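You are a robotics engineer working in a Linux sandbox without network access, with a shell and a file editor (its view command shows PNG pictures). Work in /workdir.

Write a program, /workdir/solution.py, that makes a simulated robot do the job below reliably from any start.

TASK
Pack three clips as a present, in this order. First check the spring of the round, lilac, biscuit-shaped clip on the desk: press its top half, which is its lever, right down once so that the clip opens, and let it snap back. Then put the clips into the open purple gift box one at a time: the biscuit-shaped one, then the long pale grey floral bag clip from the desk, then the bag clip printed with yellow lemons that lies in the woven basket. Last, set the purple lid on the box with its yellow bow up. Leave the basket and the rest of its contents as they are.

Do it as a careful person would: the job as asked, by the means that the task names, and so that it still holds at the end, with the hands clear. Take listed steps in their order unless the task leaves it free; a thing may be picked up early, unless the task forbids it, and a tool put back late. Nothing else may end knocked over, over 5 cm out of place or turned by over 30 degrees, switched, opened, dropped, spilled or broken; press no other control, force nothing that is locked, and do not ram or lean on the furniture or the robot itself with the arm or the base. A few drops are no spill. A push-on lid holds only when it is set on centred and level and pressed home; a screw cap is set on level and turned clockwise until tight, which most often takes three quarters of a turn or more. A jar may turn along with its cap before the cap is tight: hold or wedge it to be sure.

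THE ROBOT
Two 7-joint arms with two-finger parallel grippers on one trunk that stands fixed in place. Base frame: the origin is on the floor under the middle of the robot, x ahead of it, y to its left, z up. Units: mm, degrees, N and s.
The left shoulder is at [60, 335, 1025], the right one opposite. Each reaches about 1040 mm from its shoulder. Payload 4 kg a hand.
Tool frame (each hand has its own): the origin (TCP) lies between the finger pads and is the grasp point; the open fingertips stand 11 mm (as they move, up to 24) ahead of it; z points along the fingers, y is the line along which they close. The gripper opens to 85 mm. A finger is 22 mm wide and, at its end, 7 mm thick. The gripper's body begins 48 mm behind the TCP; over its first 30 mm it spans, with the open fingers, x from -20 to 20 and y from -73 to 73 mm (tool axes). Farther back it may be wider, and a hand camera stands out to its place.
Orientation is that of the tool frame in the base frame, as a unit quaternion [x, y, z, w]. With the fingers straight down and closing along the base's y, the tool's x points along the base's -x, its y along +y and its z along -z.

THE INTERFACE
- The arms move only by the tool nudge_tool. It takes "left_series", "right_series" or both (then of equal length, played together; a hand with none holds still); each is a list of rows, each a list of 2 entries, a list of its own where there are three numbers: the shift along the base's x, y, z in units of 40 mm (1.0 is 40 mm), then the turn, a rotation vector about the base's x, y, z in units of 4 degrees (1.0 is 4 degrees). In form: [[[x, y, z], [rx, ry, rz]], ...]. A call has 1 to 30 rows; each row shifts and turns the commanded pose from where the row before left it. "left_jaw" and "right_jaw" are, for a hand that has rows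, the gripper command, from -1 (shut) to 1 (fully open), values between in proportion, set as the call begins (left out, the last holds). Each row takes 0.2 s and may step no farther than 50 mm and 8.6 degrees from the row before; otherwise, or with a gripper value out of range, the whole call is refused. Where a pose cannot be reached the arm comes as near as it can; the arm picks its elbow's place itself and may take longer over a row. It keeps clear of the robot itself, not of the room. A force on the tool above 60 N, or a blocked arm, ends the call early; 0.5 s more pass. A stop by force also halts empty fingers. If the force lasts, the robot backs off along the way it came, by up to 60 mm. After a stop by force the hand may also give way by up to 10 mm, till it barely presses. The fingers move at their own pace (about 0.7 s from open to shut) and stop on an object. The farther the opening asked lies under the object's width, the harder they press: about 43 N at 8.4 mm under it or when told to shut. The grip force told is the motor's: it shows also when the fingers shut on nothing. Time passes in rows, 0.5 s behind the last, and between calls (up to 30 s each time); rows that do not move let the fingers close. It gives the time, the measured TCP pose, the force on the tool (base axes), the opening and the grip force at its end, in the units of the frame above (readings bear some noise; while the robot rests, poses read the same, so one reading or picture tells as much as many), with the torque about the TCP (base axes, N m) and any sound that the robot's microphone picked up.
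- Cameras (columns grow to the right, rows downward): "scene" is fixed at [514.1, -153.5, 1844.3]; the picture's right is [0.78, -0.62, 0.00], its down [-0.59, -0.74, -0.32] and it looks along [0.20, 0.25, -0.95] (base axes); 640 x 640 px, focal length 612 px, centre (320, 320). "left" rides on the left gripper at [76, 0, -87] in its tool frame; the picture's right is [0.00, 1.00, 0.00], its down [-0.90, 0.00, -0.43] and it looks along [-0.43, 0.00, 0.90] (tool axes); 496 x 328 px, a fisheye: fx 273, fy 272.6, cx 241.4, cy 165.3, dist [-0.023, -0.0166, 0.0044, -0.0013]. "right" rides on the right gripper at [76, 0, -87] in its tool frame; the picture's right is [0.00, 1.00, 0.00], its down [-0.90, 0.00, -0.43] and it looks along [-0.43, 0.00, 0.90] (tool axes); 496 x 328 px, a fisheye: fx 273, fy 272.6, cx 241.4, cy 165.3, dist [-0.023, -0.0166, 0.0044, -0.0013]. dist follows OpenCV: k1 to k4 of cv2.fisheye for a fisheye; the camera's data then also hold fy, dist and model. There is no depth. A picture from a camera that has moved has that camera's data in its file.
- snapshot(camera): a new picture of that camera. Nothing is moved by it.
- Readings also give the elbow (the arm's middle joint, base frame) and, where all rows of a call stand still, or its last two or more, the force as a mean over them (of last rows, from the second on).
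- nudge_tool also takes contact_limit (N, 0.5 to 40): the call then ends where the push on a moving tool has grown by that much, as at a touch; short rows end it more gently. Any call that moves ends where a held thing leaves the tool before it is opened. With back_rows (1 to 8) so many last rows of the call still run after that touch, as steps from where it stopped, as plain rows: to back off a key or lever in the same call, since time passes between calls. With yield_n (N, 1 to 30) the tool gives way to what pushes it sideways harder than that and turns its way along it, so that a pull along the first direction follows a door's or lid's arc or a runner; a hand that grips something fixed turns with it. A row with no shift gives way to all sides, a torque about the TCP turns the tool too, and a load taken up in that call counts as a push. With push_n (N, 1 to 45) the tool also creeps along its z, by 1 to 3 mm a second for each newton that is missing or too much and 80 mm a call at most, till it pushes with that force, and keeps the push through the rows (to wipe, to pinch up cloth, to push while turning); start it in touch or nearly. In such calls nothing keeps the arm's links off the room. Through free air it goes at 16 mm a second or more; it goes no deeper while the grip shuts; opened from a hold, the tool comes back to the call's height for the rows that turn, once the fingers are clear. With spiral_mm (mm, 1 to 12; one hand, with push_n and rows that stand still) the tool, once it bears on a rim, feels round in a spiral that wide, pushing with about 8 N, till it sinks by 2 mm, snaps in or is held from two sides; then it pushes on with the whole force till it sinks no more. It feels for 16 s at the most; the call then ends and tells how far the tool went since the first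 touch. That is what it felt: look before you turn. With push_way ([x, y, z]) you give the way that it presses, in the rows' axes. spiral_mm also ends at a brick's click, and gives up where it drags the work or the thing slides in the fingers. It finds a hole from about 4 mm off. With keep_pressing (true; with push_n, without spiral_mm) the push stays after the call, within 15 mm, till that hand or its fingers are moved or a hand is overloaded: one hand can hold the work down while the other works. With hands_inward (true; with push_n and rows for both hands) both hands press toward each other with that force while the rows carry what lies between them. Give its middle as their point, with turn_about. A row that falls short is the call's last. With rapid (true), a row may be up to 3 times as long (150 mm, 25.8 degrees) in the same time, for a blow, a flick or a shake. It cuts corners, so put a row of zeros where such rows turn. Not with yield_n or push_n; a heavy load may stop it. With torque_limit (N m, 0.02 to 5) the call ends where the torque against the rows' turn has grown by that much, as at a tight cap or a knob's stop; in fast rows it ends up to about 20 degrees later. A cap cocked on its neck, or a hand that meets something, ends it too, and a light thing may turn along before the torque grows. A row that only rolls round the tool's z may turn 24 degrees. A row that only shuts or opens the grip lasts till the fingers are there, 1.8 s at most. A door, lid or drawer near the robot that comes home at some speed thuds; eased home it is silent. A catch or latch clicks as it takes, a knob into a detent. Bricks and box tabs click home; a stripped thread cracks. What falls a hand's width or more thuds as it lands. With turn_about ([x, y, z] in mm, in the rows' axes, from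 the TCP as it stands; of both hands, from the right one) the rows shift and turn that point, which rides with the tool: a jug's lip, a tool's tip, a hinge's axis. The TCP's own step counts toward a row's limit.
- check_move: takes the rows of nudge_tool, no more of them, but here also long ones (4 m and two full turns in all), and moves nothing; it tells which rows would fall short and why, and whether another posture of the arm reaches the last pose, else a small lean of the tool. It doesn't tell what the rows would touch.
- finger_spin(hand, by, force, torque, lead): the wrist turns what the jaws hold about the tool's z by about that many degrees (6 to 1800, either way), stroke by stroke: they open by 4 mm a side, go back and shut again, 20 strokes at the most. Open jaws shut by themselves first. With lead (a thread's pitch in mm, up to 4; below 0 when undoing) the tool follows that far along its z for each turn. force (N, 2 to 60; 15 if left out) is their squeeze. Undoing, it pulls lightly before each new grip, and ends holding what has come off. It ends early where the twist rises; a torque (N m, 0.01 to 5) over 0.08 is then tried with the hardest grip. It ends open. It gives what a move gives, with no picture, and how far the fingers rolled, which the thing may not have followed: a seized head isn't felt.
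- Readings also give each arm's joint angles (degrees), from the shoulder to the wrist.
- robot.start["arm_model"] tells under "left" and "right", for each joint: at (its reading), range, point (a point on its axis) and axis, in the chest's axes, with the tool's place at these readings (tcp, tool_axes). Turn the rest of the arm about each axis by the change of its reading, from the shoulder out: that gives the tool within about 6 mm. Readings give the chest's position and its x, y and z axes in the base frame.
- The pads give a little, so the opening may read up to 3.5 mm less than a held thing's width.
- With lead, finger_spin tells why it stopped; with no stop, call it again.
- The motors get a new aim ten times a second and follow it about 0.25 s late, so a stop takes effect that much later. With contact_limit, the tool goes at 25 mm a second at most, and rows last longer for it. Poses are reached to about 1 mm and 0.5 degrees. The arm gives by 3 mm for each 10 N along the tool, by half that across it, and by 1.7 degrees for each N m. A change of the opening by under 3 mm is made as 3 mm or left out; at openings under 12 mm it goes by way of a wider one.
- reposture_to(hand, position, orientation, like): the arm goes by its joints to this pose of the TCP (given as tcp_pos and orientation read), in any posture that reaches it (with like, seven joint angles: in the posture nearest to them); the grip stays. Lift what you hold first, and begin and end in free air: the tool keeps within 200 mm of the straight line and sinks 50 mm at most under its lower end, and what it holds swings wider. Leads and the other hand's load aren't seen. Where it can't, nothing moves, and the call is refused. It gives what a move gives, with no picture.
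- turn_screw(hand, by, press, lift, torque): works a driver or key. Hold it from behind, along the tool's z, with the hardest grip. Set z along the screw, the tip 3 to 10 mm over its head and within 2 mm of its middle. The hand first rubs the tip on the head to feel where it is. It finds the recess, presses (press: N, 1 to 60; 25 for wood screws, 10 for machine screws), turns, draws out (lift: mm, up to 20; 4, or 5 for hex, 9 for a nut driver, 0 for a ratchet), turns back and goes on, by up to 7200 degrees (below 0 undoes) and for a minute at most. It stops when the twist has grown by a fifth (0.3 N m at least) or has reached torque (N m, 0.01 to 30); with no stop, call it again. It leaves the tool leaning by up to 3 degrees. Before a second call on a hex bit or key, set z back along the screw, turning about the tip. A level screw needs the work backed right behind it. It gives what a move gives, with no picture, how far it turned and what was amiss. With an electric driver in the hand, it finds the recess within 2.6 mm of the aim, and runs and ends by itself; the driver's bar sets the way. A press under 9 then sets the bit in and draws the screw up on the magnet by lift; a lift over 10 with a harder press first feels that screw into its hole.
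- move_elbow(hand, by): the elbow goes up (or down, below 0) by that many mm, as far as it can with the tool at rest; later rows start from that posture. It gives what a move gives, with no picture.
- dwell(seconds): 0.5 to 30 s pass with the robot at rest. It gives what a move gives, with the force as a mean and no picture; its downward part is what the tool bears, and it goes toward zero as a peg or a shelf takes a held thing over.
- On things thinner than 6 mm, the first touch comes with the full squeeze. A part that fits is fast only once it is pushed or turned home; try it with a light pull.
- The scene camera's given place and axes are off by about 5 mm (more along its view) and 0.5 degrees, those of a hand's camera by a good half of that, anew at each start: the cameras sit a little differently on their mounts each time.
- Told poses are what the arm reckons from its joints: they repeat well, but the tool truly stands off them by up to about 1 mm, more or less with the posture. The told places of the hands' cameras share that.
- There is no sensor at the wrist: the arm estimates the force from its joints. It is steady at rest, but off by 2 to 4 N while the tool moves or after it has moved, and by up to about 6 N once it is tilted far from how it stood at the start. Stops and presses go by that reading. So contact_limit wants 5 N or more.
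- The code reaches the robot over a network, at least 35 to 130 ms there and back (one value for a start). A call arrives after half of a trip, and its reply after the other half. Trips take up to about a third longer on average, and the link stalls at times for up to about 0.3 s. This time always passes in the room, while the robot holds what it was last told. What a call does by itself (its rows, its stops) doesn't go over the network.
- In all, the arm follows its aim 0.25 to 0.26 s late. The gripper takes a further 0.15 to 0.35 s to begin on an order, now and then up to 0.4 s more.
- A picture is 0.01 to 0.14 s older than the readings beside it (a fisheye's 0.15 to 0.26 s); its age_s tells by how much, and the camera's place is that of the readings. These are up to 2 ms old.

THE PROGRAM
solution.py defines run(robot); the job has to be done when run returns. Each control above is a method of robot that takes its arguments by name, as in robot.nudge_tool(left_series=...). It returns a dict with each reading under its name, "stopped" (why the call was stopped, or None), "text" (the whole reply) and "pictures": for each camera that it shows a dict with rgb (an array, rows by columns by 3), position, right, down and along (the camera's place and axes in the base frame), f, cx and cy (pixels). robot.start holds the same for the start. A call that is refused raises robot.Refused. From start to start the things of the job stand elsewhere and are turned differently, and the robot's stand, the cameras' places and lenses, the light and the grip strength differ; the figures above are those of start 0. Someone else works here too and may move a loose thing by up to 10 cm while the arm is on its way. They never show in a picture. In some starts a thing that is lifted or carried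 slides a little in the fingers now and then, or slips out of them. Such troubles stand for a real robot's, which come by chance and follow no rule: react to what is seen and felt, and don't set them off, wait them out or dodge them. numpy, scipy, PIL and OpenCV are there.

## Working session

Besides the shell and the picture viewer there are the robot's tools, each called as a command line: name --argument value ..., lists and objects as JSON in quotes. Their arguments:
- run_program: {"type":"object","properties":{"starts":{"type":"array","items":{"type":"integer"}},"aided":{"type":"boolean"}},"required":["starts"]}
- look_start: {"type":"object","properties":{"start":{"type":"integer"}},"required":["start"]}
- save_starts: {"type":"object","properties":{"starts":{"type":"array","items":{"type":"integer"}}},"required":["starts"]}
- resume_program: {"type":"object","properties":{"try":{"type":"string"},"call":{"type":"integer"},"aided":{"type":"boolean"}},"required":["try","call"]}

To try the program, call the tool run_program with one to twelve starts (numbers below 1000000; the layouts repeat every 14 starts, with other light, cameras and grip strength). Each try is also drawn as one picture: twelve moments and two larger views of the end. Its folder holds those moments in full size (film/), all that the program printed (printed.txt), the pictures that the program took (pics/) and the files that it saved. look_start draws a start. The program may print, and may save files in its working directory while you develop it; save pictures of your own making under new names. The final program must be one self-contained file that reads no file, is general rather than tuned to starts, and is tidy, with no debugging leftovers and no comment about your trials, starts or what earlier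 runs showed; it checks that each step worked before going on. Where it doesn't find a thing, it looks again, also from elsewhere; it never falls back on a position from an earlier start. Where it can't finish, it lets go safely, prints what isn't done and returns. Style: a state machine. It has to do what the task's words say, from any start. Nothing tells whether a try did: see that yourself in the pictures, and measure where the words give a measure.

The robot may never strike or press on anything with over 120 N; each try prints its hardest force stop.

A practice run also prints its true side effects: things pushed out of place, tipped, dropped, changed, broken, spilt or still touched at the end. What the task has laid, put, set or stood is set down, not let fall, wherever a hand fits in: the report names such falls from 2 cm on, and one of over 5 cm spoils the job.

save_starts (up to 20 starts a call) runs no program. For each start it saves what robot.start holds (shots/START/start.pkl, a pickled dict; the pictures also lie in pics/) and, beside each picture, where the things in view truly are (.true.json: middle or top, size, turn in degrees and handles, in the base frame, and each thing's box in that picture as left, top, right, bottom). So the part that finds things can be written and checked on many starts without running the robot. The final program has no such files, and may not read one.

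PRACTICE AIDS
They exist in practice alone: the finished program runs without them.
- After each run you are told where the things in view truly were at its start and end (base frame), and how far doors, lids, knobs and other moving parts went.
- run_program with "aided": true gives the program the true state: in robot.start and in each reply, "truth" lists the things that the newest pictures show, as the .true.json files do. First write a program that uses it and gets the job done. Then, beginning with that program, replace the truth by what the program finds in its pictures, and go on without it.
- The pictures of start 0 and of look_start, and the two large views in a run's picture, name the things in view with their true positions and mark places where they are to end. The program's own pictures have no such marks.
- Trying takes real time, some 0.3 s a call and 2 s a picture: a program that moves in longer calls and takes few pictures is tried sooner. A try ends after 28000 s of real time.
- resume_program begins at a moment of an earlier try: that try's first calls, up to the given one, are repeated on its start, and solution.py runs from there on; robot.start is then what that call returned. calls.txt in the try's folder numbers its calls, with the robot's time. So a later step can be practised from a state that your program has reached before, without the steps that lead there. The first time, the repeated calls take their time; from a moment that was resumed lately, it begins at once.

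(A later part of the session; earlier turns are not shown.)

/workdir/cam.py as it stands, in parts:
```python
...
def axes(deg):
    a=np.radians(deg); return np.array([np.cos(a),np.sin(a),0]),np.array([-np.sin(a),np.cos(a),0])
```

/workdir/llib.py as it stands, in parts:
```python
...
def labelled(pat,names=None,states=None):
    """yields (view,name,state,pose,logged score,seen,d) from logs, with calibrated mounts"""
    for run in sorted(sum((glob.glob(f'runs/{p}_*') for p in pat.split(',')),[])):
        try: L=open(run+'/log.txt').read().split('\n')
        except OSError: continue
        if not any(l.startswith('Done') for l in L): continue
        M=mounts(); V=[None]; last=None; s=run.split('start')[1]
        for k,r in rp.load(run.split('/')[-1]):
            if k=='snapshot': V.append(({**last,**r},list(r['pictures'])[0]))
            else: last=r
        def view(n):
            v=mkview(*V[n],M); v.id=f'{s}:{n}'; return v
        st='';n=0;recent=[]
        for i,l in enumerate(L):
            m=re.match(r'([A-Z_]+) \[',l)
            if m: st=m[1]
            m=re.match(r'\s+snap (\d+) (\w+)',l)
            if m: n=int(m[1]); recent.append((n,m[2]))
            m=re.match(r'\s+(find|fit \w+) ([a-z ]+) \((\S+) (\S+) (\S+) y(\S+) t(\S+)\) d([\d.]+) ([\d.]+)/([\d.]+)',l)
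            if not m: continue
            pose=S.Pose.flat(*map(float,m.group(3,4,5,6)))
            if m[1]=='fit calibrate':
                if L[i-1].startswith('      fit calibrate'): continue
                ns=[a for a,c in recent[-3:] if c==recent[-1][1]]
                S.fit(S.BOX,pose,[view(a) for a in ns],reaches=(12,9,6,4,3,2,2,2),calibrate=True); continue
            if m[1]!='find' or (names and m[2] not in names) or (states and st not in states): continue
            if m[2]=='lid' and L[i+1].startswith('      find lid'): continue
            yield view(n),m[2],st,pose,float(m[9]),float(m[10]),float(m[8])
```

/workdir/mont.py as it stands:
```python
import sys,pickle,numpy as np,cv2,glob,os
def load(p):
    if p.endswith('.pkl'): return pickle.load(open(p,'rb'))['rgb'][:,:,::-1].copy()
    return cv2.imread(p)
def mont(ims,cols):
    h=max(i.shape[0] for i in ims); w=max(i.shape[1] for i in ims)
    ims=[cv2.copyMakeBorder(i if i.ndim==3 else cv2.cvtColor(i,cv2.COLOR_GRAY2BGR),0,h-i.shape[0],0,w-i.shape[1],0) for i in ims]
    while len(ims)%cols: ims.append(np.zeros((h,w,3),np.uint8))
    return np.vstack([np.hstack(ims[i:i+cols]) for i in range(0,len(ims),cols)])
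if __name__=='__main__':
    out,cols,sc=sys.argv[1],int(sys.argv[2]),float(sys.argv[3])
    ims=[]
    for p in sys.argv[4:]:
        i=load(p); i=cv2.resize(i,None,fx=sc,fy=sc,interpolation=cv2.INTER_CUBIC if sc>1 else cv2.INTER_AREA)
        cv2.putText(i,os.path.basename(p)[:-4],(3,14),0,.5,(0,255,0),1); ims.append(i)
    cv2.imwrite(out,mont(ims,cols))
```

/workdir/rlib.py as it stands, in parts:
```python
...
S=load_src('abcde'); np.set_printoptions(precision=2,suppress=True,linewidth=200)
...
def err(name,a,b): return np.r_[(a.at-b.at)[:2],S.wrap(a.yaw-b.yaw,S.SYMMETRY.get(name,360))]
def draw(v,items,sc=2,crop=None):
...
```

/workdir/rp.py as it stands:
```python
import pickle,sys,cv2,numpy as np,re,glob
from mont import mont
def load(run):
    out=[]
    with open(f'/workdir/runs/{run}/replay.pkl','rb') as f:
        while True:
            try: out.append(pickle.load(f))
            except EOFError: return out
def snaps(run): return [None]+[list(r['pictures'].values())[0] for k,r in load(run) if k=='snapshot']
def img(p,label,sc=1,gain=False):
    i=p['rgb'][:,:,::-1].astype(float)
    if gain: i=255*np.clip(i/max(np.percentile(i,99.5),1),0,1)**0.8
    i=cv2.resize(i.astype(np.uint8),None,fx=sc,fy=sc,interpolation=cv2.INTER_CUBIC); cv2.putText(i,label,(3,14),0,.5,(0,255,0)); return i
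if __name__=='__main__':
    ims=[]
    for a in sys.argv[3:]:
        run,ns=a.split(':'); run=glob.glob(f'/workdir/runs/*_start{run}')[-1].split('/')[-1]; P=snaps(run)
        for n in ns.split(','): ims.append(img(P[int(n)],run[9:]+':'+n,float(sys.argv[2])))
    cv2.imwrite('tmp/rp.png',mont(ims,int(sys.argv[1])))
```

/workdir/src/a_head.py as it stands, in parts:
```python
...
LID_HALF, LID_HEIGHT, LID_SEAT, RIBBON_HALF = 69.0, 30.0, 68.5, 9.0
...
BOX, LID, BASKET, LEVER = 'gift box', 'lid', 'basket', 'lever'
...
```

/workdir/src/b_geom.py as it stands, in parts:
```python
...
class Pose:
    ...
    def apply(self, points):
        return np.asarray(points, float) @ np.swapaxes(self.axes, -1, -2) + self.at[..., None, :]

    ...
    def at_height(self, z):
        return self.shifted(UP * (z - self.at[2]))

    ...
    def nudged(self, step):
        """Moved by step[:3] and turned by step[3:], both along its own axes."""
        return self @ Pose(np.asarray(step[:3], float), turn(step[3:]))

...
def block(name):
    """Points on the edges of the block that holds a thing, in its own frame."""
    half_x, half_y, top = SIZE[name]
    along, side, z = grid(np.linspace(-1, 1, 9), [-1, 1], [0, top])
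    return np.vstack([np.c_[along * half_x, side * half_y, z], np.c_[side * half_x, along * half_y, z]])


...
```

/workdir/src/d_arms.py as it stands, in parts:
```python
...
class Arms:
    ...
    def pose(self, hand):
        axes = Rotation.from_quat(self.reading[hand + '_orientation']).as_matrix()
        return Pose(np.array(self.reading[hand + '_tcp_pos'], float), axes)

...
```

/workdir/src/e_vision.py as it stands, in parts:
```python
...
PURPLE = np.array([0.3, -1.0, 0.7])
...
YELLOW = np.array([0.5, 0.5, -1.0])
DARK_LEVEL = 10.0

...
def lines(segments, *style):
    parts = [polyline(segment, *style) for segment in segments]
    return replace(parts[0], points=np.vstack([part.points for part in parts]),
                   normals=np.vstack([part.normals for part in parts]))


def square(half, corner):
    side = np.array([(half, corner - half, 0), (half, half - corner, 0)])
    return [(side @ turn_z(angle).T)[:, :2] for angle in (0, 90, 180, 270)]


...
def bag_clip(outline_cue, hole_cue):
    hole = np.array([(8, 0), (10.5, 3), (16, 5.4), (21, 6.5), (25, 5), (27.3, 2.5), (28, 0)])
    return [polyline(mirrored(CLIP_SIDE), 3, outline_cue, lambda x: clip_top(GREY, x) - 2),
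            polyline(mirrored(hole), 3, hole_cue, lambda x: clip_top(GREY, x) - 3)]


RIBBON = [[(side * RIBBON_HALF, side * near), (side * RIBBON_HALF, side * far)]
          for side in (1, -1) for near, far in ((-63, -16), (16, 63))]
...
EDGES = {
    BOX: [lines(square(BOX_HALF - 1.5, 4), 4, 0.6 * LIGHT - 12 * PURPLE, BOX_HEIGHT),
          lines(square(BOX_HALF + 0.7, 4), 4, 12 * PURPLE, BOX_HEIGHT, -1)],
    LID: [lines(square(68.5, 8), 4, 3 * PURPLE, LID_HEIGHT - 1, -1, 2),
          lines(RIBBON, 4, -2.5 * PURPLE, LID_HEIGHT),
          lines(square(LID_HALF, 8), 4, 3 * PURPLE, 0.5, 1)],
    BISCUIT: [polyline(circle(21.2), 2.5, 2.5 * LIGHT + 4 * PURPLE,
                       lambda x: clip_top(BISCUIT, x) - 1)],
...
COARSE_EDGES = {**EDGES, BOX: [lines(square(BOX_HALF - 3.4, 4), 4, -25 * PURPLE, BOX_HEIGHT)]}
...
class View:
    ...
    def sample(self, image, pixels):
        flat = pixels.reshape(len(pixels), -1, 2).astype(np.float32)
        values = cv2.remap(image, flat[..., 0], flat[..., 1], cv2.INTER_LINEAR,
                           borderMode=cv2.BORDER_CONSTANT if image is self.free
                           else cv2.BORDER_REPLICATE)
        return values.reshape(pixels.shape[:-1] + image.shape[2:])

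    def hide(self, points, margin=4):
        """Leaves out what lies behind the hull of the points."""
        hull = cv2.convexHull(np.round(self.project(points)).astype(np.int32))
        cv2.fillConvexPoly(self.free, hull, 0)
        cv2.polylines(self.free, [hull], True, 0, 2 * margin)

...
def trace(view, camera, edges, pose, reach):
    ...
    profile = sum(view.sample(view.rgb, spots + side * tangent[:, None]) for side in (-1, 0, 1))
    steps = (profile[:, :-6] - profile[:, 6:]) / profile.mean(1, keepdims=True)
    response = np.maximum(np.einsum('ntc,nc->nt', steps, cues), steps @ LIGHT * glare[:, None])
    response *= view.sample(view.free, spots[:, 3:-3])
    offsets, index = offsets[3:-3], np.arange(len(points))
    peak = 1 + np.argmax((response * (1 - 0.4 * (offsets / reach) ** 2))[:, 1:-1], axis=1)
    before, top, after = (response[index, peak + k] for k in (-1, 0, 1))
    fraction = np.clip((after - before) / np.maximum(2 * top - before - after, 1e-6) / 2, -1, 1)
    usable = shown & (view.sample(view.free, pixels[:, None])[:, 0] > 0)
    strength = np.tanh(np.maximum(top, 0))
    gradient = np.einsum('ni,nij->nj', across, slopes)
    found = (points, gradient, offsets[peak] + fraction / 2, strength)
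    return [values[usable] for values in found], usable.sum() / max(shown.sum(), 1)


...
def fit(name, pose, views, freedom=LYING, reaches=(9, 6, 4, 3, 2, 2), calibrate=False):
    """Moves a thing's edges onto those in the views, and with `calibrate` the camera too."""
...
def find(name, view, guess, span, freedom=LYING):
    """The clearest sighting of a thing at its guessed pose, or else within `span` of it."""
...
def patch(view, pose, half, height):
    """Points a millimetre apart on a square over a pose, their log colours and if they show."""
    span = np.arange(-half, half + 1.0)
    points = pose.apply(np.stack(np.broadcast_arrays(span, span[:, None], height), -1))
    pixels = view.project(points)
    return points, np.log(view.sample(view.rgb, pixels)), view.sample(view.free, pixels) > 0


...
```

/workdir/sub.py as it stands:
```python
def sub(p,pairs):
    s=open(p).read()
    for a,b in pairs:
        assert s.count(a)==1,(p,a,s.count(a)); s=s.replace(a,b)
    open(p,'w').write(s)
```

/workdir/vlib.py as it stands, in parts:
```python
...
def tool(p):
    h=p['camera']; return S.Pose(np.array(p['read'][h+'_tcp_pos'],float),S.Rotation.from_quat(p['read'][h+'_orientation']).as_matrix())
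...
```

View /workdir/tmp/rp.png

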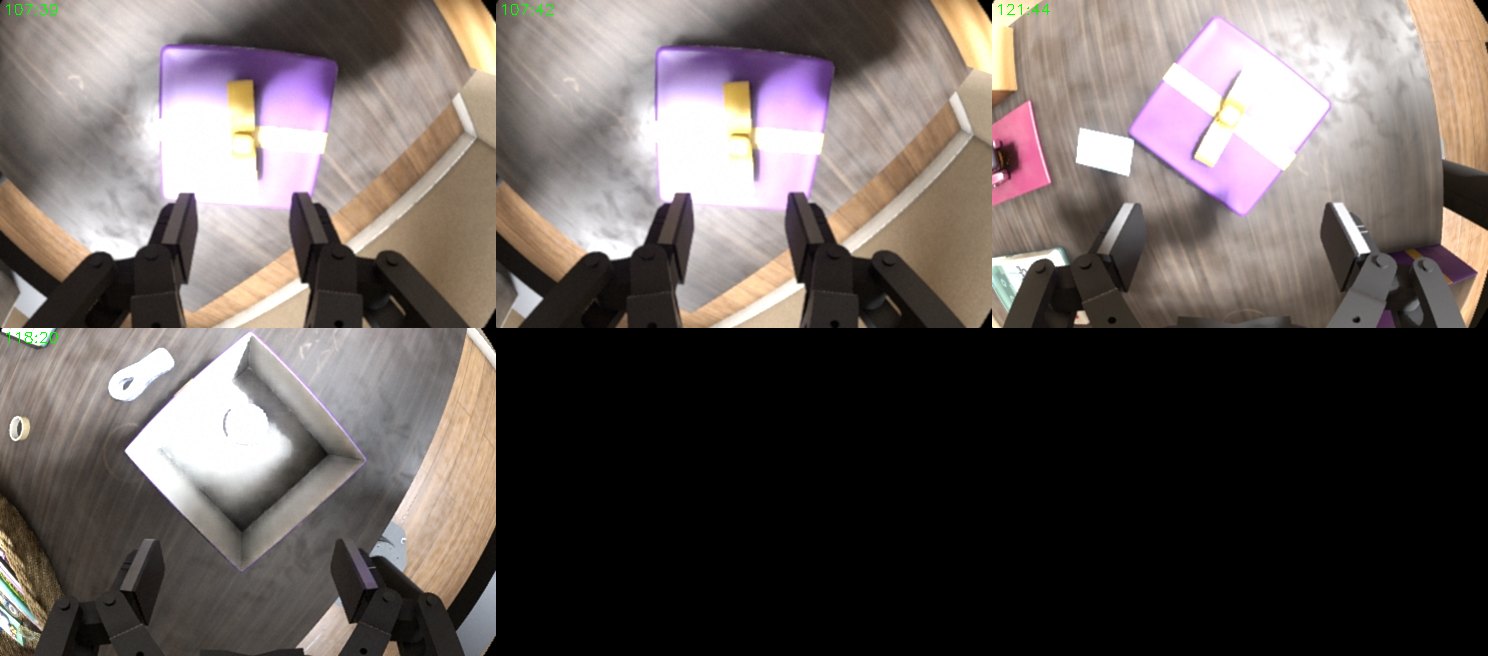

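```bash
cd /workdir && cat > t_l1.py <<'EOF'
from llib import *
import sys,time
L=S.LID
D=list(labelled('010,013',[L,S.BOX,S.GREY,S.LEMON,S.BISCUIT],['FIND','PICK','CHECK']))
T=[d for d in D if d[1]==L and (d[6]<5 or d[4]>.5)]
F=[d for d in D if d[1]!=L and d[2]!='PICK'][::4]
print(len(T),len(F))
def setg(g,gl,r):
    S.EDGES[L]=S.COARSE_EDGES[L]=[S.lines(S.square(68.5,8),4,g*S.PURPLE,S.LID_HEIGHT-1,-1,gl),S.lines(S.RIBBON,4,-r*S.PURPLE,S.LID_HEIGHT),S.lines(S.square(S.LID_HALF,8),4,g*S.PURPLE,.5,1)]
base={}
for g,gl,r in [[(3,2,2.5),(6,2,5),(10,3,8)],[(3,2,2.5),(8,0,6),(14,0,10)]][int(sys.argv[1])]:
    setg(g,gl,r); R=[];E=[]
    for v,n,st,p,sc,se,d in T:
        s=S.fit(L,p.nudged([2,1,0,0,0,1]),[v],S.LYING,(16,11,7,5,4,3,2,2)); R.append((round(s.clarity,2),v.id))
        E.append(err(L,s.pose,base.setdefault(v.id,s.pose)))
    R.sort(); print((g,gl,r),'true med',R[len(R)//2][0],R[:7],'shift',np.abs(E).mean(0),np.abs(E).max(0))
    R=[]
    for v,n,st,p,sc,se,d in F:
        s=S.find(L,v,p.at_height(760),130); _,c,sh=S.patch(v,s.pose,55,30.)
        pur=np.percentile(c[sh]@S.PURPLE,75) if sh.any() else 0
        R.append((round(s.clarity,2),v.id,n[:3],round(float(pur),2)))
    R.sort(reverse=True); print('   false',[r for r in R if r[3]<.15][:8],'\n   purple',[r for r in R if r[3]>=.15][:12],flush=True)
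print(sorted((round(float(np.percentile((lambda a:a[1][a[2]])(S.patch(v,p,55,30.))@S.PURPLE,75)),2),v.id) for v,n,st,p,*_ in T)[:6])
EOF
(python t_l1.py 0 > tmp/h.txt 2>&1 &) ; timeout 560 python t_l1.py 1; sleep 8; cat tmp/h.txt
```

```text
92 78
(3, 2, 2.5) true med 0.7 [(0.27, '107:39'), (0.33, '107:42'), (0.34, '110:35'), (0.4, '110:36'), (0.41, '109:39'), (0.41, '118:48'), (0.42, '121:44')] shift [0. 0. 0.] [0. 0. 0.]
   false [(0.42, '120:35', 'lem', -0.04), (0.42, '108:40', 'gif', -0.02), (0.42, '108:32', 'gif', -0.02), (0.41, '111:26', 'bis', -0.08), (0.4, '117:26', 'gre', -0.04), (0.4, '115:32', 'lem', -0.02), (0.4, '108:25', 'gif', -0.02), (0.39, '123:36', 'gif', -0.01)] 
   purple [(0.34, '123:25', 'gre', 0.49), (np.float64(0.32), '116:23', 'gre', 0.36), (0.31, '123:15', 'bis', 0.48), (0.29, '121:11', 'bis', 0.57), (0.27, '111:10', 'bis', 0.49), (np.float64(0.26), '105:24', 'gre', 0.46), (0.25, '105:9', 'bis', 0.57), (0.24, '119:21', 'bis', 0.54), (0.24, '119:15', 'bis', 0.59), (0.23, '118:32', 'bis', 0.48), (0.23, '114:11', 'bis', 0.52), (0.23, '104:20', 'bis', 0.59)]
(8, 0, 6) true med 0.89 [(0.43, '107:39'), (0.44, '107:42'), (0.59, '110:35'), (0.63, '107:43'), (0.64, '110:36'), (0.64, '118:48'), (0.66, '109:39')] shift [0.14 0.16 0.1 ] [1.3  1.98 0.71]
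   false [(np.float64(0.5), '111:33', 'lem', -0.03), (0.44, '114:21', 'gre', 0.1), (0.37, '112:51', 'gif', -0.02), (0.37, '109:36', 'lem', -0.04), (0.37, '108:40', 'gif', -0.01), (0.36, '122:37', 'lem', -0.04), (0.36, '106:34', 'gif', -0.05), (0.35, '119:37', 'lem', 0.0)] 
   purple [(0.44, '105:32', 'gif', 0.5), (0.42, '119:21', 'bis', 0.54), (0.41, '123:15', 'bis', 0.49), (np.float64(0.39), '116:23', 'gre', 0.36), (0.38, '123:25', 'gre', 0.49), (0.37, '121:11', 'bis', 0.57), (0.37, '105:9', 'bis', 0.57), (0.37, '105:18', 'gif', 0.41), (0.36, '119:32', 'gif', 0.35), (np.float64(0.35), '121:20', 'bis', 0.59), (0.35, '104:20', 'bis', 0.59), (0.34, '114:11', 'bis', 0.52)]
(14, 0, 10) true med 0.92 [(0.52, '107:39'), (0.53, '107:42'), (0.67, '110:35'), (0.69, '118:48'), (0.71, '110:36'), (0.72, '107:43'), (0.73, '109:39')] shift [0.16 0.17 0.11] [1.43 1.82 0.81]
   false [(0.57, '111:33', 'lem', -0.03), (0.47, '114:21', 'gre', 0.1), (0.45, '122:37', 'lem', -0.04), (0.45, '109:36', 'lem', -0.04), (0.45, '108:40', 'gif', -0.01), (0.44, '106:34', 'gif', -0.05), (0.43, '112:51', 'gif', -0.02), (0.42, '123:36', 'gif', -0.02)] 
   purple [(0.48, '105:32', 'gif', 0.5), (0.45, '123:15', 'bis', 0.49), (0.42, '121:11', 'bis', 0.57), (np.float64(0.42), '116:23', 'gre', 0.36), (0.41, '105:9', 'bis', 0.57), (0.4, '123:25', 'gre', 0.49), (0.4, '104:20', 'bis', 0.59), (np.float64(0.39), '121:20', 'bis', 0.59), (0.39, '119:21', 'bis', 0.54), (0.39, '114:11', 'bis', 0.52), (0.39, '105:18', 'gif', 0.41), (0.38, '119:15', 'bis', 0.59)]
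[(0.08, '110:35'), (0.16, '123:39'), (0.17, '107:42'), (0.18, '109:39'), (0.19, '107:39'), (0.19, '110:36')]
92 78
(3, 2, 2.5) true med 0.7 [(0.27, '107:39'), (0.33, '107:42'), (0.34, '110:35'), (0.4, '110:36'), (0.41, '109:39'), (0.41, '118:48'), (0.42, '121:44')] shift [0. 0. 0.] [0. 0. 0.]
   false [(0.42, '120:35', 'lem', -0.04), (0.42, '108:40', 'gif', -0.02), (0.42, '108:32', 'gif', -0.02), (0.41, '111:26', 'bis', -0.08), (0.4, '117:26', 'gre', -0.04), (0.4, '115:32', 'lem', -0.02), (0.4, '108:25', 'gif', -0.02), (0.39, '123:36', 'gif', -0.01)] 
   purple [(0.34, '123:25', 'gre', 0.49), (np.float64(0.32), '116:23', 'gre', 0.36), (0.31, '123:15', 'bis', 0.48), (0.29, '121:11', 'bis', 0.57), (0.27, '111:10', 'bis', 0.49), (np.float64(0.26), '105:24', 'gre', 0.46), (0.25, '105:9', 'bis', 0.57), (0.24, '119:21', 'bis', 0.54), (0.24, '119:15', 'bis', 0.59), (0.23, '118:32', 'bis', 0.48), (0.23, '114:11', 'bis', 0.52), (0.23, '104:20', 'bis', 0.59)]
(6, 2, 5) true med 0.88 [(0.38, '107:39'), (0.39, '107:42'), (0.54, '110:35'), (0.58, '107:43'), (0.59, '110:36'), (0.6, '118:48'), (0.62, '109:39')] shift [0.12 0.14 0.09] [1.31 2.08 0.72]
   false [(0.44, '120:35', 'lem', -0.04), (0.43, '122:37', 'lem', -0.04), (0.43, '112:51', 'gif', -0.02), (0.43, '108:40', 'gif', -0.02), (np.float64(0.42), '121:34', 'lem', -0.05), (np.float64(0.42), '116:30', 'lem', -0.05), (0.42, '114:21', 'gre', 0.1), (0.42, '108:32', 'gif', -0.02)] 
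   purple [(0.42, '105:32', 'gif', 0.5), (0.39, '123:25', 'gre', 0.49), (0.39, '123:15', 'bis', 0.49), (np.float64(0.38), '116:23', 'gre', 0.36), (0.37, '119:21', 'bis', 0.54), (0.36, '121:11', 'bis', 0.57), (0.36, '105:18', 'gif', 0.41), (0.35, '105:9', 'bis', 0.57), (0.33, '104:20', 'bis', 0.59), (0.32, '119:15', 'bis', 0.59), (0.32, '114:11', 'bis', 0.52), (0.32, '113:15', 'bis', 0.3)]
(10, 3, 8) true med 0.94 [(0.47, '107:39'), (0.48, '107:42'), (0.64, '110:35'), (0.68, '107:43'), (0.68, '110:36'), (0.69, '118:48'), (0.72, '109:39')] shift [0.15 0.16 0.1 ] [1.38 1.9  0.73]
   false [(np.float64(0.57), '111:33', 'lem', -0.03), (0.52, '122:37', 'lem', -0.04), (0.52, '112:51', 'gif', -0.03), (0.51, '108:40', 'gif', -0.02), (0.5, '120:35', 'lem', -0.04), (0.5, '111:26', 'bis', -0.08), (0.5, '108:32', 'gif', -0.02), (0.5, '108:25', 'gif', -0.02)] 
   purple [(0.46, '105:32', 'gif', 0.5), (0.44, '119:21', 'bis', 0.54), (0.42, '123:25', 'gre', 0.49), (0.42, '123:15', 'bis', 0.49), (np.float64(0.41), '116:23', 'gre', 0.36), (0.39, '121:11', 'bis', 0.57), (0.39, '105:9', 'bis', 0.57), (np.float64(0.37), '121:20', 'bis', 0.59), (0.37, '119:15', 'bis', 0.59), (0.36, '114:11', 'bis', 0.52), (0.36, '111:10', 'bis', 0.5), (0.36, '104:20', 'bis', 0.59)]
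[(0.08, '110:35'), (0.16, '123:39'), (0.17, '107:42'), (0.18, '109:39'), (0.19, '107:39'), (0.19, '110:36')]
```

```bash
cd /workdir && python - <<'EOF'
from sub import sub
sub('src/e_vision.py',[
("""    LID: [lines(square(68.5, 8), 4, 3 * PURPLE, LID_HEIGHT - 1, -1, 2),
          lines(RIBBON, 4, -2.5 * PURPLE, LID_HEIGHT),
          lines(square(LID_HALF, 8), 4, 3 * PURPLE, 0.5, 1)],
""","""    LID: [lines(square(68.5, 8), 4, 9 * PURPLE, LID_HEIGHT - 1, -1, 2),
          lines(RIBBON, 4, -7 * PURPLE, LID_HEIGHT),
          lines(square(LID_HALF, 8), 4, 9 * PURPLE, 0.5, 1)],
"""),
("DARK_LEVEL = 10.0","DARK_LEVEL, BURNT_OUT = 10.0, 248.0"),
("""    usable = shown & (view.sample(view.free, pixels[:, None])[:, 0] > 0)
""","""    burnt = profile[:, 2 * reach:2 * reach + 9].min((1, 2)) / 3 > BURNT_OUT + DARK_LEVEL
    usable = shown & ~burnt & (view.sample(view.free, pixels[:, None])[:, 0] > 0)
"""),
])
EOF
cat > t_l2.py <<'EOF'
from llib import *
L=S.LID
D=list(labelled('010,013',[L],['FIND','PICK','CHECK']))
T=[d for d in D if (d[6]<5 or d[4]>.5)]
R=[]
for v,n,st,p,sc,se,d in T:
    s=S.fit(L,p.nudged([2,1,0,0,0,1]),[v],S.LYING,(16,11,7,5,4,3,2,2)); R.append((round(s.clarity,2),round(s.seen,2),v.id,s,v))
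R.sort(key=lambda r:r[0]); print([r[:3] for r in R[:8]])
cv2.imwrite('tmp/rp.png',mont([draw(r[4],[(L,r[3].pose,(0,0,255))],sc=1.5) for r in R[:4]],2))
EOF
python t_l2.py
```

```text
[(0.61, np.float64(0.65), '107:39'), (0.61, np.float64(0.68), '107:42'), (0.69, np.float64(0.92), '109:39'), (0.71, np.float64(0.91), '123:39'), (0.72, np.float64(0.91), '109:44'), (0.74, np.float64(0.69), '107:43'), (0.75, np.float64(0.75), '110:35'), (0.76, np.float64(0.89), '117:35')]
```

View /workdir/tmp/rp.png

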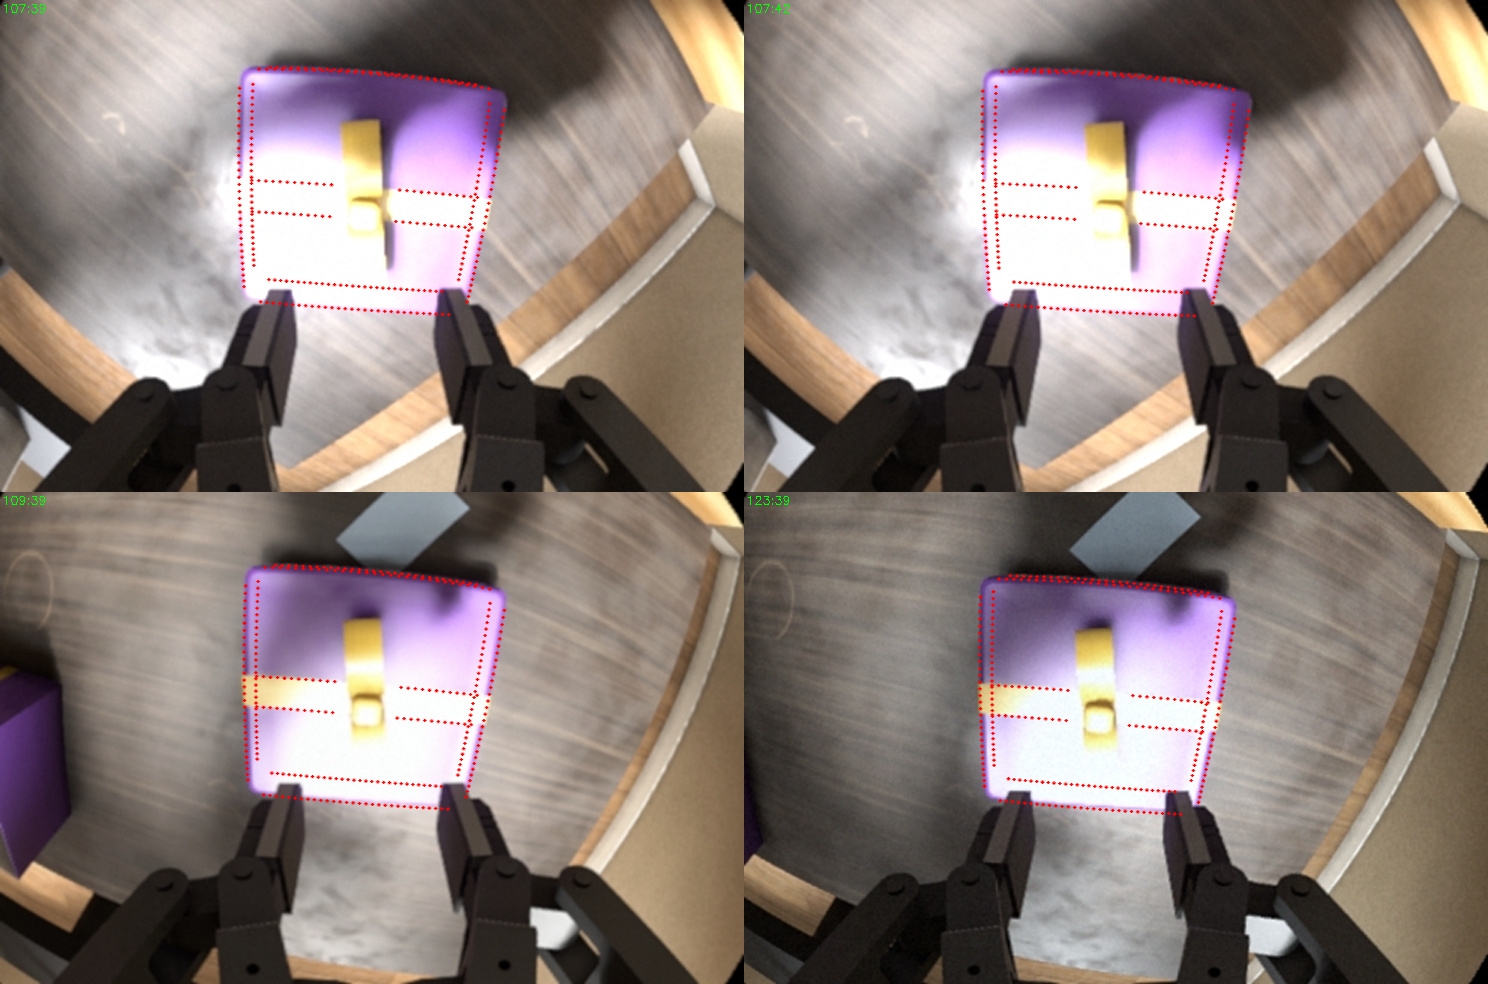

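```bash
cd /workdir && sed -i "s/if m\[1\]!='find' or (names/if m[1] not in('find','fit cap') or (names/" llib.py && cat > t_l3.py <<'EOF'
from llib import *
L=S.LID
def setg(g,gl,r):
    S.EDGES[L]=S.COARSE_EDGES[L]=[S.lines(S.square(68.5,8),4,g*S.PURPLE,S.LID_HEIGHT-1,-1,gl),S.lines(S.RIBBON,4,-r*S.PURPLE,S.LID_HEIGHT),S.lines(S.square(S.LID_HALF,8),4,g*S.PURPLE,.5,1)]
for v,n,st,p,sc,se,d in labelled('010,013',[L],['CAP']):
    o=[]
    for g in [(3,2,2.5),(9,2,7)]:
        setg(*g); o.append(S.fit(L,p,[v],(6,6,4,5,5,6),(20,14,9,6,4,3,2,2)))
    print(v.id,sc,'old %.2f new %.2f seen %.2f'%(o[0].score,o[1].score,o[1].seen),v.tool.axes.T@(o[1].pose.at-o[0].pose.at),round(o[1].pose.yaw-o[0].pose.yaw,2),'tilt %.1f %.1f'%(o[0].pose.tilt,o[1].pose.tilt))
EOF
python t_l3.py
```

```text
105:37 0.69 old 0.69 new 0.89 seen 0.64 [-0.02  0.01 -0.01] 0.03 tilt 1.1 1.1
108:45 0.62 old 0.62 new 0.86 seen 0.68 [-0.07 -0.01  0.08] 0.0 tilt 1.8 1.9
109:48 0.63 old 0.63 new 0.86 seen 0.67 [0.01 0.07 0.08] 0.02 tilt 1.2 1.0
111:45 0.65 old 0.65 new 0.87 seen 0.66 [-0.06 -0.    0.1 ] 0.06 tilt 0.5 0.4
112:56 0.67 old 0.67 new 0.88 seen 0.66 [ 0.02  0.09 -0.07] 0.06 tilt 1.0 1.2
113:39 0.63 old 0.63 new 0.86 seen 0.67 [-0.11 -0.01 -0.21] 0.07 tilt 0.6 0.8
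114:43 0.77 old 0.78 new 0.90 seen 0.57 [-0.01 -0.    0.06] 0.05 tilt 3.8 3.8
115:39 0.62 old 0.63 new 0.87 seen 0.68 [-0.06 -0.02  0.07] 0.06 tilt 0.8 0.9
104:46 0.66 old 0.65 new 0.86 seen 0.56 [-0.14 -0.   -0.19] 0.14 tilt 3.6 4.1
104:49 0.7 old 0.71 new 0.90 seen 0.57 [-0.1   0.01 -0.19] 0.07 tilt 2.2 1.8
106:39 0.63 old 0.63 new 0.86 seen 0.66 [-0.45 -0.3   0.23] 0.24 tilt 1.9 1.1
107:46 0.63 old 0.62 new 0.87 seen 0.63 [-0.07  0.1  -0.42] -0.01 tilt 0.9 0.9
110:39 0.58 old 0.58 new 0.82 seen 0.65 [-0.35 -0.01  0.07] 0.06 tilt 1.4 1.7
116:42 0.72 old 0.72 new 0.90 seen 0.70 [-0.05  0.06  0.08] -0.03 tilt 0.7 0.7
117:39 0.71 old 0.71 new 0.90 seen 0.60 [-0.02 -0.04  0.08] -0.05 tilt 1.0 1.0
118:52 0.51 old 0.58 new 0.85 seen 0.57 [-0.23  0.02 -0.4 ] 0.25 tilt 3.2 4.4
119:49 0.59 old 0.59 new 0.78 seen 0.68 [-0.08 -0.02 -0.18] -0.17 tilt 0.8 0.9
120:42 0.64 old 0.64 new 0.88 seen 0.65 [-0.1   0.02 -0.13] -0.04 tilt 0.4 0.6
121:59 0.6 old 0.60 new 0.84 seen 0.65 [-0.05 -0.02  0.05] 0.05 tilt 4.0 3.9
122:44 0.65 old 0.65 new 0.88 seen 0.71 [-0.11 -0.01  0.15] -0.1 tilt 0.1 0.3
123:43 0.64 old 0.64 new 0.87 seen 0.67 [-0.22 -0.02 -0.23] 0.09 tilt 0.4 0.9
```

```bash
cd /workdir && cat > t_g2.py <<'EOF'
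from llib import *
import sys,time,copy
G=S.GREY
D=list(labelled('010,013',None,['FIND','PICK','CHECK']))
T=[d for d in D if d[1]==G and d[2]!='CHECK' and (d[6]<5 or d[4]>.6)]
F=[d for d in D if d[1] in(S.LEMON,S.LID) and d[2]=='FIND']
print(len(T),len(F))
H=[]
for v,n,st,p,sc,se,d in T:
    if st=='FIND':
        w=copy.copy(v); w.free=v.free.copy(); w.hide(p.apply(S.block(G))); H.append((w,p))
for v,n,st,p,sc,se,d in F[::2]:
    w=copy.copy(v); w.free=v.free.copy(); w.hide(p.apply(S.block(n))); H.append((w,p.at_height(760)))
L,C=S.LIGHT,S.COOL
for a,b,c in [[(3,4,3),(6,8,6),(3,12,3)],[(5,0,5),(2,8,5),(4,16,8)]][int(sys.argv[1])]:
    S.EDGES[G]=S.COARSE_EDGES[G]=S.bag_clip(a*L+b*C,-c*L); R=[]
    for v,n,st,p,sc,se,d in T:
        s=S.fit(G,p.nudged([1,.5,0,0,0,1]),[v],S.LYING,(5,4,3,2,2)); R.append((round(float(s.clarity),2),v.id,st[0]))
    R.sort(); print((a,b,c),'true med',R[len(R)//2][0],[r for r in R if r[2]=='F'][:7],'\n    ',[r for r in R if r[2]=='P'][:5])
    R=[]
    for v,p in H:
        s=S.find(G,v,p,130); R.append((round(float(s.clarity),2),v.id))
    R.sort(reverse=True); print('   false',R[:8],flush=True)
EOF
(python t_g2.py 0 > tmp/h.txt 2>&1 &) ; timeout 560 python t_g2.py 1; sleep 8; cat tmp/h.txt
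```

```text
70 71
(5, 0, 5) true med 0.88 [(0.78, '118:34', 'F'), (0.79, '107:25', 'F'), (0.79, '116:23', 'F'), (0.86, '113:21', 'F'), (0.88, '104:28', 'F'), (0.88, '106:21', 'F'), (0.88, '111:27', 'F')] 
     [(0.6, '116:21', 'P'), (0.65, '107:27', 'P'), (0.65, '110:23', 'P'), (0.68, '123:27', 'P'), (0.69, '121:30', 'P')]
   false [(0.63, '107:31'), (0.61, '112:44'), (0.61, '110:27'), (0.61, '109:31'), (0.6, '123:31'), (0.6, '117:27'), (0.59, '120:30'), (0.59, '105:25')]
(2, 8, 5) true med 0.79 [(0.61, '118:34', 'F'), (0.62, '116:23', 'F'), (0.7, '107:25', 'F'), (0.7, '113:21', 'F'), (0.73, '108:20', 'F'), (0.77, '119:27', 'F'), (0.8, '121:28', 'F')] 
     [(0.46, '116:21', 'P'), (0.52, '107:27', 'P'), (0.53, '118:35', 'P'), (0.55, '118:36', 'P'), (0.58, '110:23', 'P')]
   false [(0.71, '109:31'), (0.62, '114:31'), (0.6, '123:31'), (0.6, '117:27'), (0.6, '110:27'), (0.6, '108:29'), (0.6, '107:31'), (0.58, '105:25')]
(4, 16, 8) true med 0.88 [(0.71, '118:34', 'F'), (0.75, '116:23', 'F'), (0.82, '107:25', 'F'), (0.83, '113:21', 'F'), (0.87, '108:20', 'F'), (0.88, '119:27', 'F'), (0.88, '122:26', 'F')] 
     [(0.54, '116:21', 'P'), (0.62, '118:36', 'P'), (0.65, '107:27', 'P'), (0.66, '118:35', 'P'), (0.67, '110:23', 'P')]
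   false [(0.73, '109:31'), (0.66, '114:31'), (0.65, '108:29'), (0.64, '123:31'), (0.64, '110:27'), (0.63, '117:27'), (0.63, '107:31'), (0.63, '105:25')]
70 71
(3, 4, 3) true med 0.84 [(0.69, '118:34', 'F'), (0.7, '116:23', 'F'), (0.73, '107:25', 'F'), (0.78, '113:21', 'F'), (0.83, '108:20', 'F'), (0.83, '119:27', 'F'), (0.85, '112:38', 'F')] 
     [(0.51, '116:21', 'P'), (0.58, '107:27', 'P'), (0.6, '110:23', 'P'), (0.62, '118:36', 'P'), (0.63, '121:30', 'P')]
   false [(0.67, '104:34'), (0.61, '107:31'), (0.6, '109:31'), (0.59, '110:27'), (0.58, '123:31'), (0.58, '108:29'), (0.57, '117:27'), (0.57, '114:31')]
(6, 8, 6) true med 0.9 [(0.77, '118:34', 'F'), (0.8, '116:23', 'F'), (0.83, '107:25', 'F'), (0.88, '113:21', 'F'), (0.89, '104:28', 'F'), (0.89, '106:21', 'F'), (0.9, '105:19', 'F')] 
     [(0.6, '116:21', 'P'), (0.68, '107:27', 'P'), (0.68, '110:23', 'P'), (0.68, '123:27', 'P'), (0.69, '118:36', 'P')]
   false [(0.74, '117:27'), (0.72, '104:34'), (0.67, '107:31'), (0.66, '110:27'), (0.65, '109:31'), (0.65, '108:29'), (0.64, '123:31'), (0.63, '114:31')]
(3, 12, 3) true med 0.85 [(0.66, '118:34', 'F'), (0.68, '116:23', 'F'), (0.77, '107:25', 'F'), (0.78, '113:21', 'F'), (0.82, '108:20', 'F'), (0.85, '119:27', 'F'), (0.87, '104:28', 'F')] 
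     [(0.49, '116:21', 'P'), (0.6, '107:27', 'P'), (0.6, '118:36', 'P'), (0.61, '118:35', 'P'), (0.64, '110:23', 'P')]
   false [(0.71, '109:31'), (0.63, '120:30'), (0.62, '114:31'), (0.61, '108:29'), (0.6, '123:31'), (0.6, '117:27'), (0.6, '110:27'), (0.59, '107:31')]
```

```bash
cd /workdir && grep -n -A28 "^STOW" runs/013_start118/log.txt | head -60 | cut -c1-150; python rp.py 3 1 118:2,3,4,5,18,19,20,38,46
```

```text
78:STOW ['biscuit clip']
79-    98.9 r n15 [716.4, -184.0, 925.0] h-62 l18 F[-0.1, 2.2, -0.2] g41.2/32.2 q[44, 18, 80, -85]  
80-    snap 18 right
81-      find gift box (706.8 -167.0 760.0 y73.3 t0.1) d0.5 0.90/0.65
82-      fit box_has_stayed gift box (706.8 -167.1 760.0 y73.3 t0.1) d0.0 0.90/0.65
83-    105.3 r n4 [715.6, -184.2, 795.2] h-62 l18 F[-0.7, 1.3, 1.7] g41.2/31.9 q[54, 18, 63, -91] CL 
84-    snap 19 right
85-      find gift box (706.0 -166.8 759.8 y73.2 t0.0) d1.4 0.61/0.50
86-      fit box_has_stayed gift box (706.0 -166.8 759.6 y73.3 t0.0) d0.0 0.62/0.50
87-    107.8 r n6 [715.6, -184.2, 795.5] h-62 l18 F[-0.6, 1.3, 1.8] g50.8/0.1 q[54, 18, 63, -91]  
88-    109.0 r n2 [716.0, -184.3, 825.2] h-62 l18 F[0.1, -0.2, 0.2] g50.8/0.0 q[53, 19, 66, -90]  
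89-    110.4 r n3 [715.8, -184.1, 915.5] h-62 l18 F[1.0, 1.4, -0.5] g50.8/0.0 q[46, 18, 78, -86]  
90-CHECK ['biscuit clip']
91-    111.9 r n3 [681.6, -122.6, 936.1] h-60 l15 F[0.1, -0.1, 1.0] g85.1/0.1 q[47, 16, 80, -88]  
92-    snap 20 right
93-      find gift box (706.8 -165.4 759.9 y73.1 t0.0) d1.8 0.83/1.00
94-FIND ['biscuit clip']
95-    113.4 r n3 [692.6, -144.0, 896.6] h-60 l15 F[-0.4, -0.1, 0.0] g85.1/0.0 q[50, 16, 75, -88]  
96-    snap 21 right
97-      find biscuit clip (853.8 -171.9 760.0 y-62.3 t0.0) d137.0 0.33/1.00
98-    116.7 r n12 [398.5, -419.0, 1029.9] h0 l0 F[0.2, 1.3, -0.8] g85.1/0.2 q[101, 5, 71, 9]  
99-    snap 22 scene
100-    120.5 r n14 [812.4, -165.1, 896.3] h-0 l15 F[0.0, 2.1, -0.6] g85.1/0.1 q[28, 26, 75, -21]  
101-    snap 23 right
102-      find biscuit clip (856.1 -170.5 760.0 y-0.5 t0.0) d8.4 0.32/1.00
103-    122.9 r n7 [671.6, -184.2, 896.3] h0 l15 F[-0.6, 1.1, -0.3] g85.1/0.0 q[77, 28, 51, -34]  
104-    snap 24 right
105-      find biscuit clip (823.8 -190.9 760.0 y-0.0 t0.0) d100.1 0.26/0.62
106-    125.7 r n10 [905.8, -373.1, 911.8] h0 l30 F[0.4, 2.3, -0.8] g85.1/0.1 q[30, 28, 57, -4]  
--
156:STOW ['grey floral clip']
157-    185.4 r n6 [719.3, -145.0, 924.7] h33 l23 F[0.8, 1.4, -0.9] g34.0/25.2 q[62, 8, 56, 18]  
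158-    snap 37 right
159-      find gift box (707.6 -165.6 760.0 y73.0 t0.0) d0.9 0.89/0.51
160-      fit box_has_stayed gift box (707.6 -165.6 760.0 y73.0 t0.0) d0.0 0.89/0.51
161-    191.5 r n4 [718.7, -144.8, 799.7] h33 l23 F[-0.5, 1.2, 1.1] g34.0/26.2 q[69, 10, 41, 20] CL 
162-    snap 38 right
163-      find gift box (707.3 -166.4 759.8 y73.4 t0.0) d1.2 0.61/0.47
164-      fit box_has_stayed gift box (707.5 -166.5 759.6 y73.4 t0.1) d0.1 0.61/0.47
165-    194.0 r n6 [719.0, -144.4, 799.6] h33 l23 F[-0.9, 0.0, 0.3] g42.8/0.1 q[69, 10, 41, 20]  
166-    195.0 r n2 [719.1, -144.5, 830.0] h33 l23 F[1.4, 0.6, -0.2] g42.8/0.0 q[68, 9, 44, 20]  
167-    196.3 r n3 [718.5, -143.7, 915.4] h33 l23 F[0.8, 1.6, -0.8] g42.8/0.1 q[63, 7, 55, 19]  
168-CHECK ['grey floral clip']
169-    198.0 r n3 [663.0, -192.1, 935.4] h30 l15 F[0.5, 1.8, 0.4] g85.1/0.1 q[75, 14, 54, 8]  
170-    snap 39 right
171-      find gift box (707.0 -166.1 759.9 y73.0 t0.0) d0.8 0.86/1.00
172-      find grey floral clip (707.3 -147.5 766.2 y35.3 t4.0) d3.5 0.60/1.00
173-Done: put the grey floral clip in the box
174-FIND ['lemon clip']
175-    201.2 r n10 [399.8, -418.6, 1030.2] h0 l0 F[0.0, 1.7, 0.1] g85.1/0.1 q[101, 2, 71, 13]  
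176-    204.7 l n13 [842.1, 293.3, 904.9] h0 l15 F[2.0, -0.4, -2.0] g85.1/0.1 q[18, 1, 79, -3]  
177-    snap 40 left
178-      find lemon clip (880.5 282.4 769.0 y21.0 t0.0) d17.0 0.68/1.00
179-      fit find basket (1002.9 230.6 760.2 y-0.6 t0.0) d19.4 0.48/0.70
180-PICK ['lemon clip']
181-      grasp left [891.1 285.1 798.2] rel -1 lean [  4. -25.   0.] gap 44.0 cost 15.7
182-    208.4 l n6 [891.5, 285.5, 915.0] h21 l28 F[1.1, -0.7, -2.4] g44.4/0.0 q[16, 8, 71, -30]  
183-    snap 41 left
184-      find lemon clip (881.4 282.6 769.1 y20.9 t0.0) d0.9 0.66/1.00
--
```

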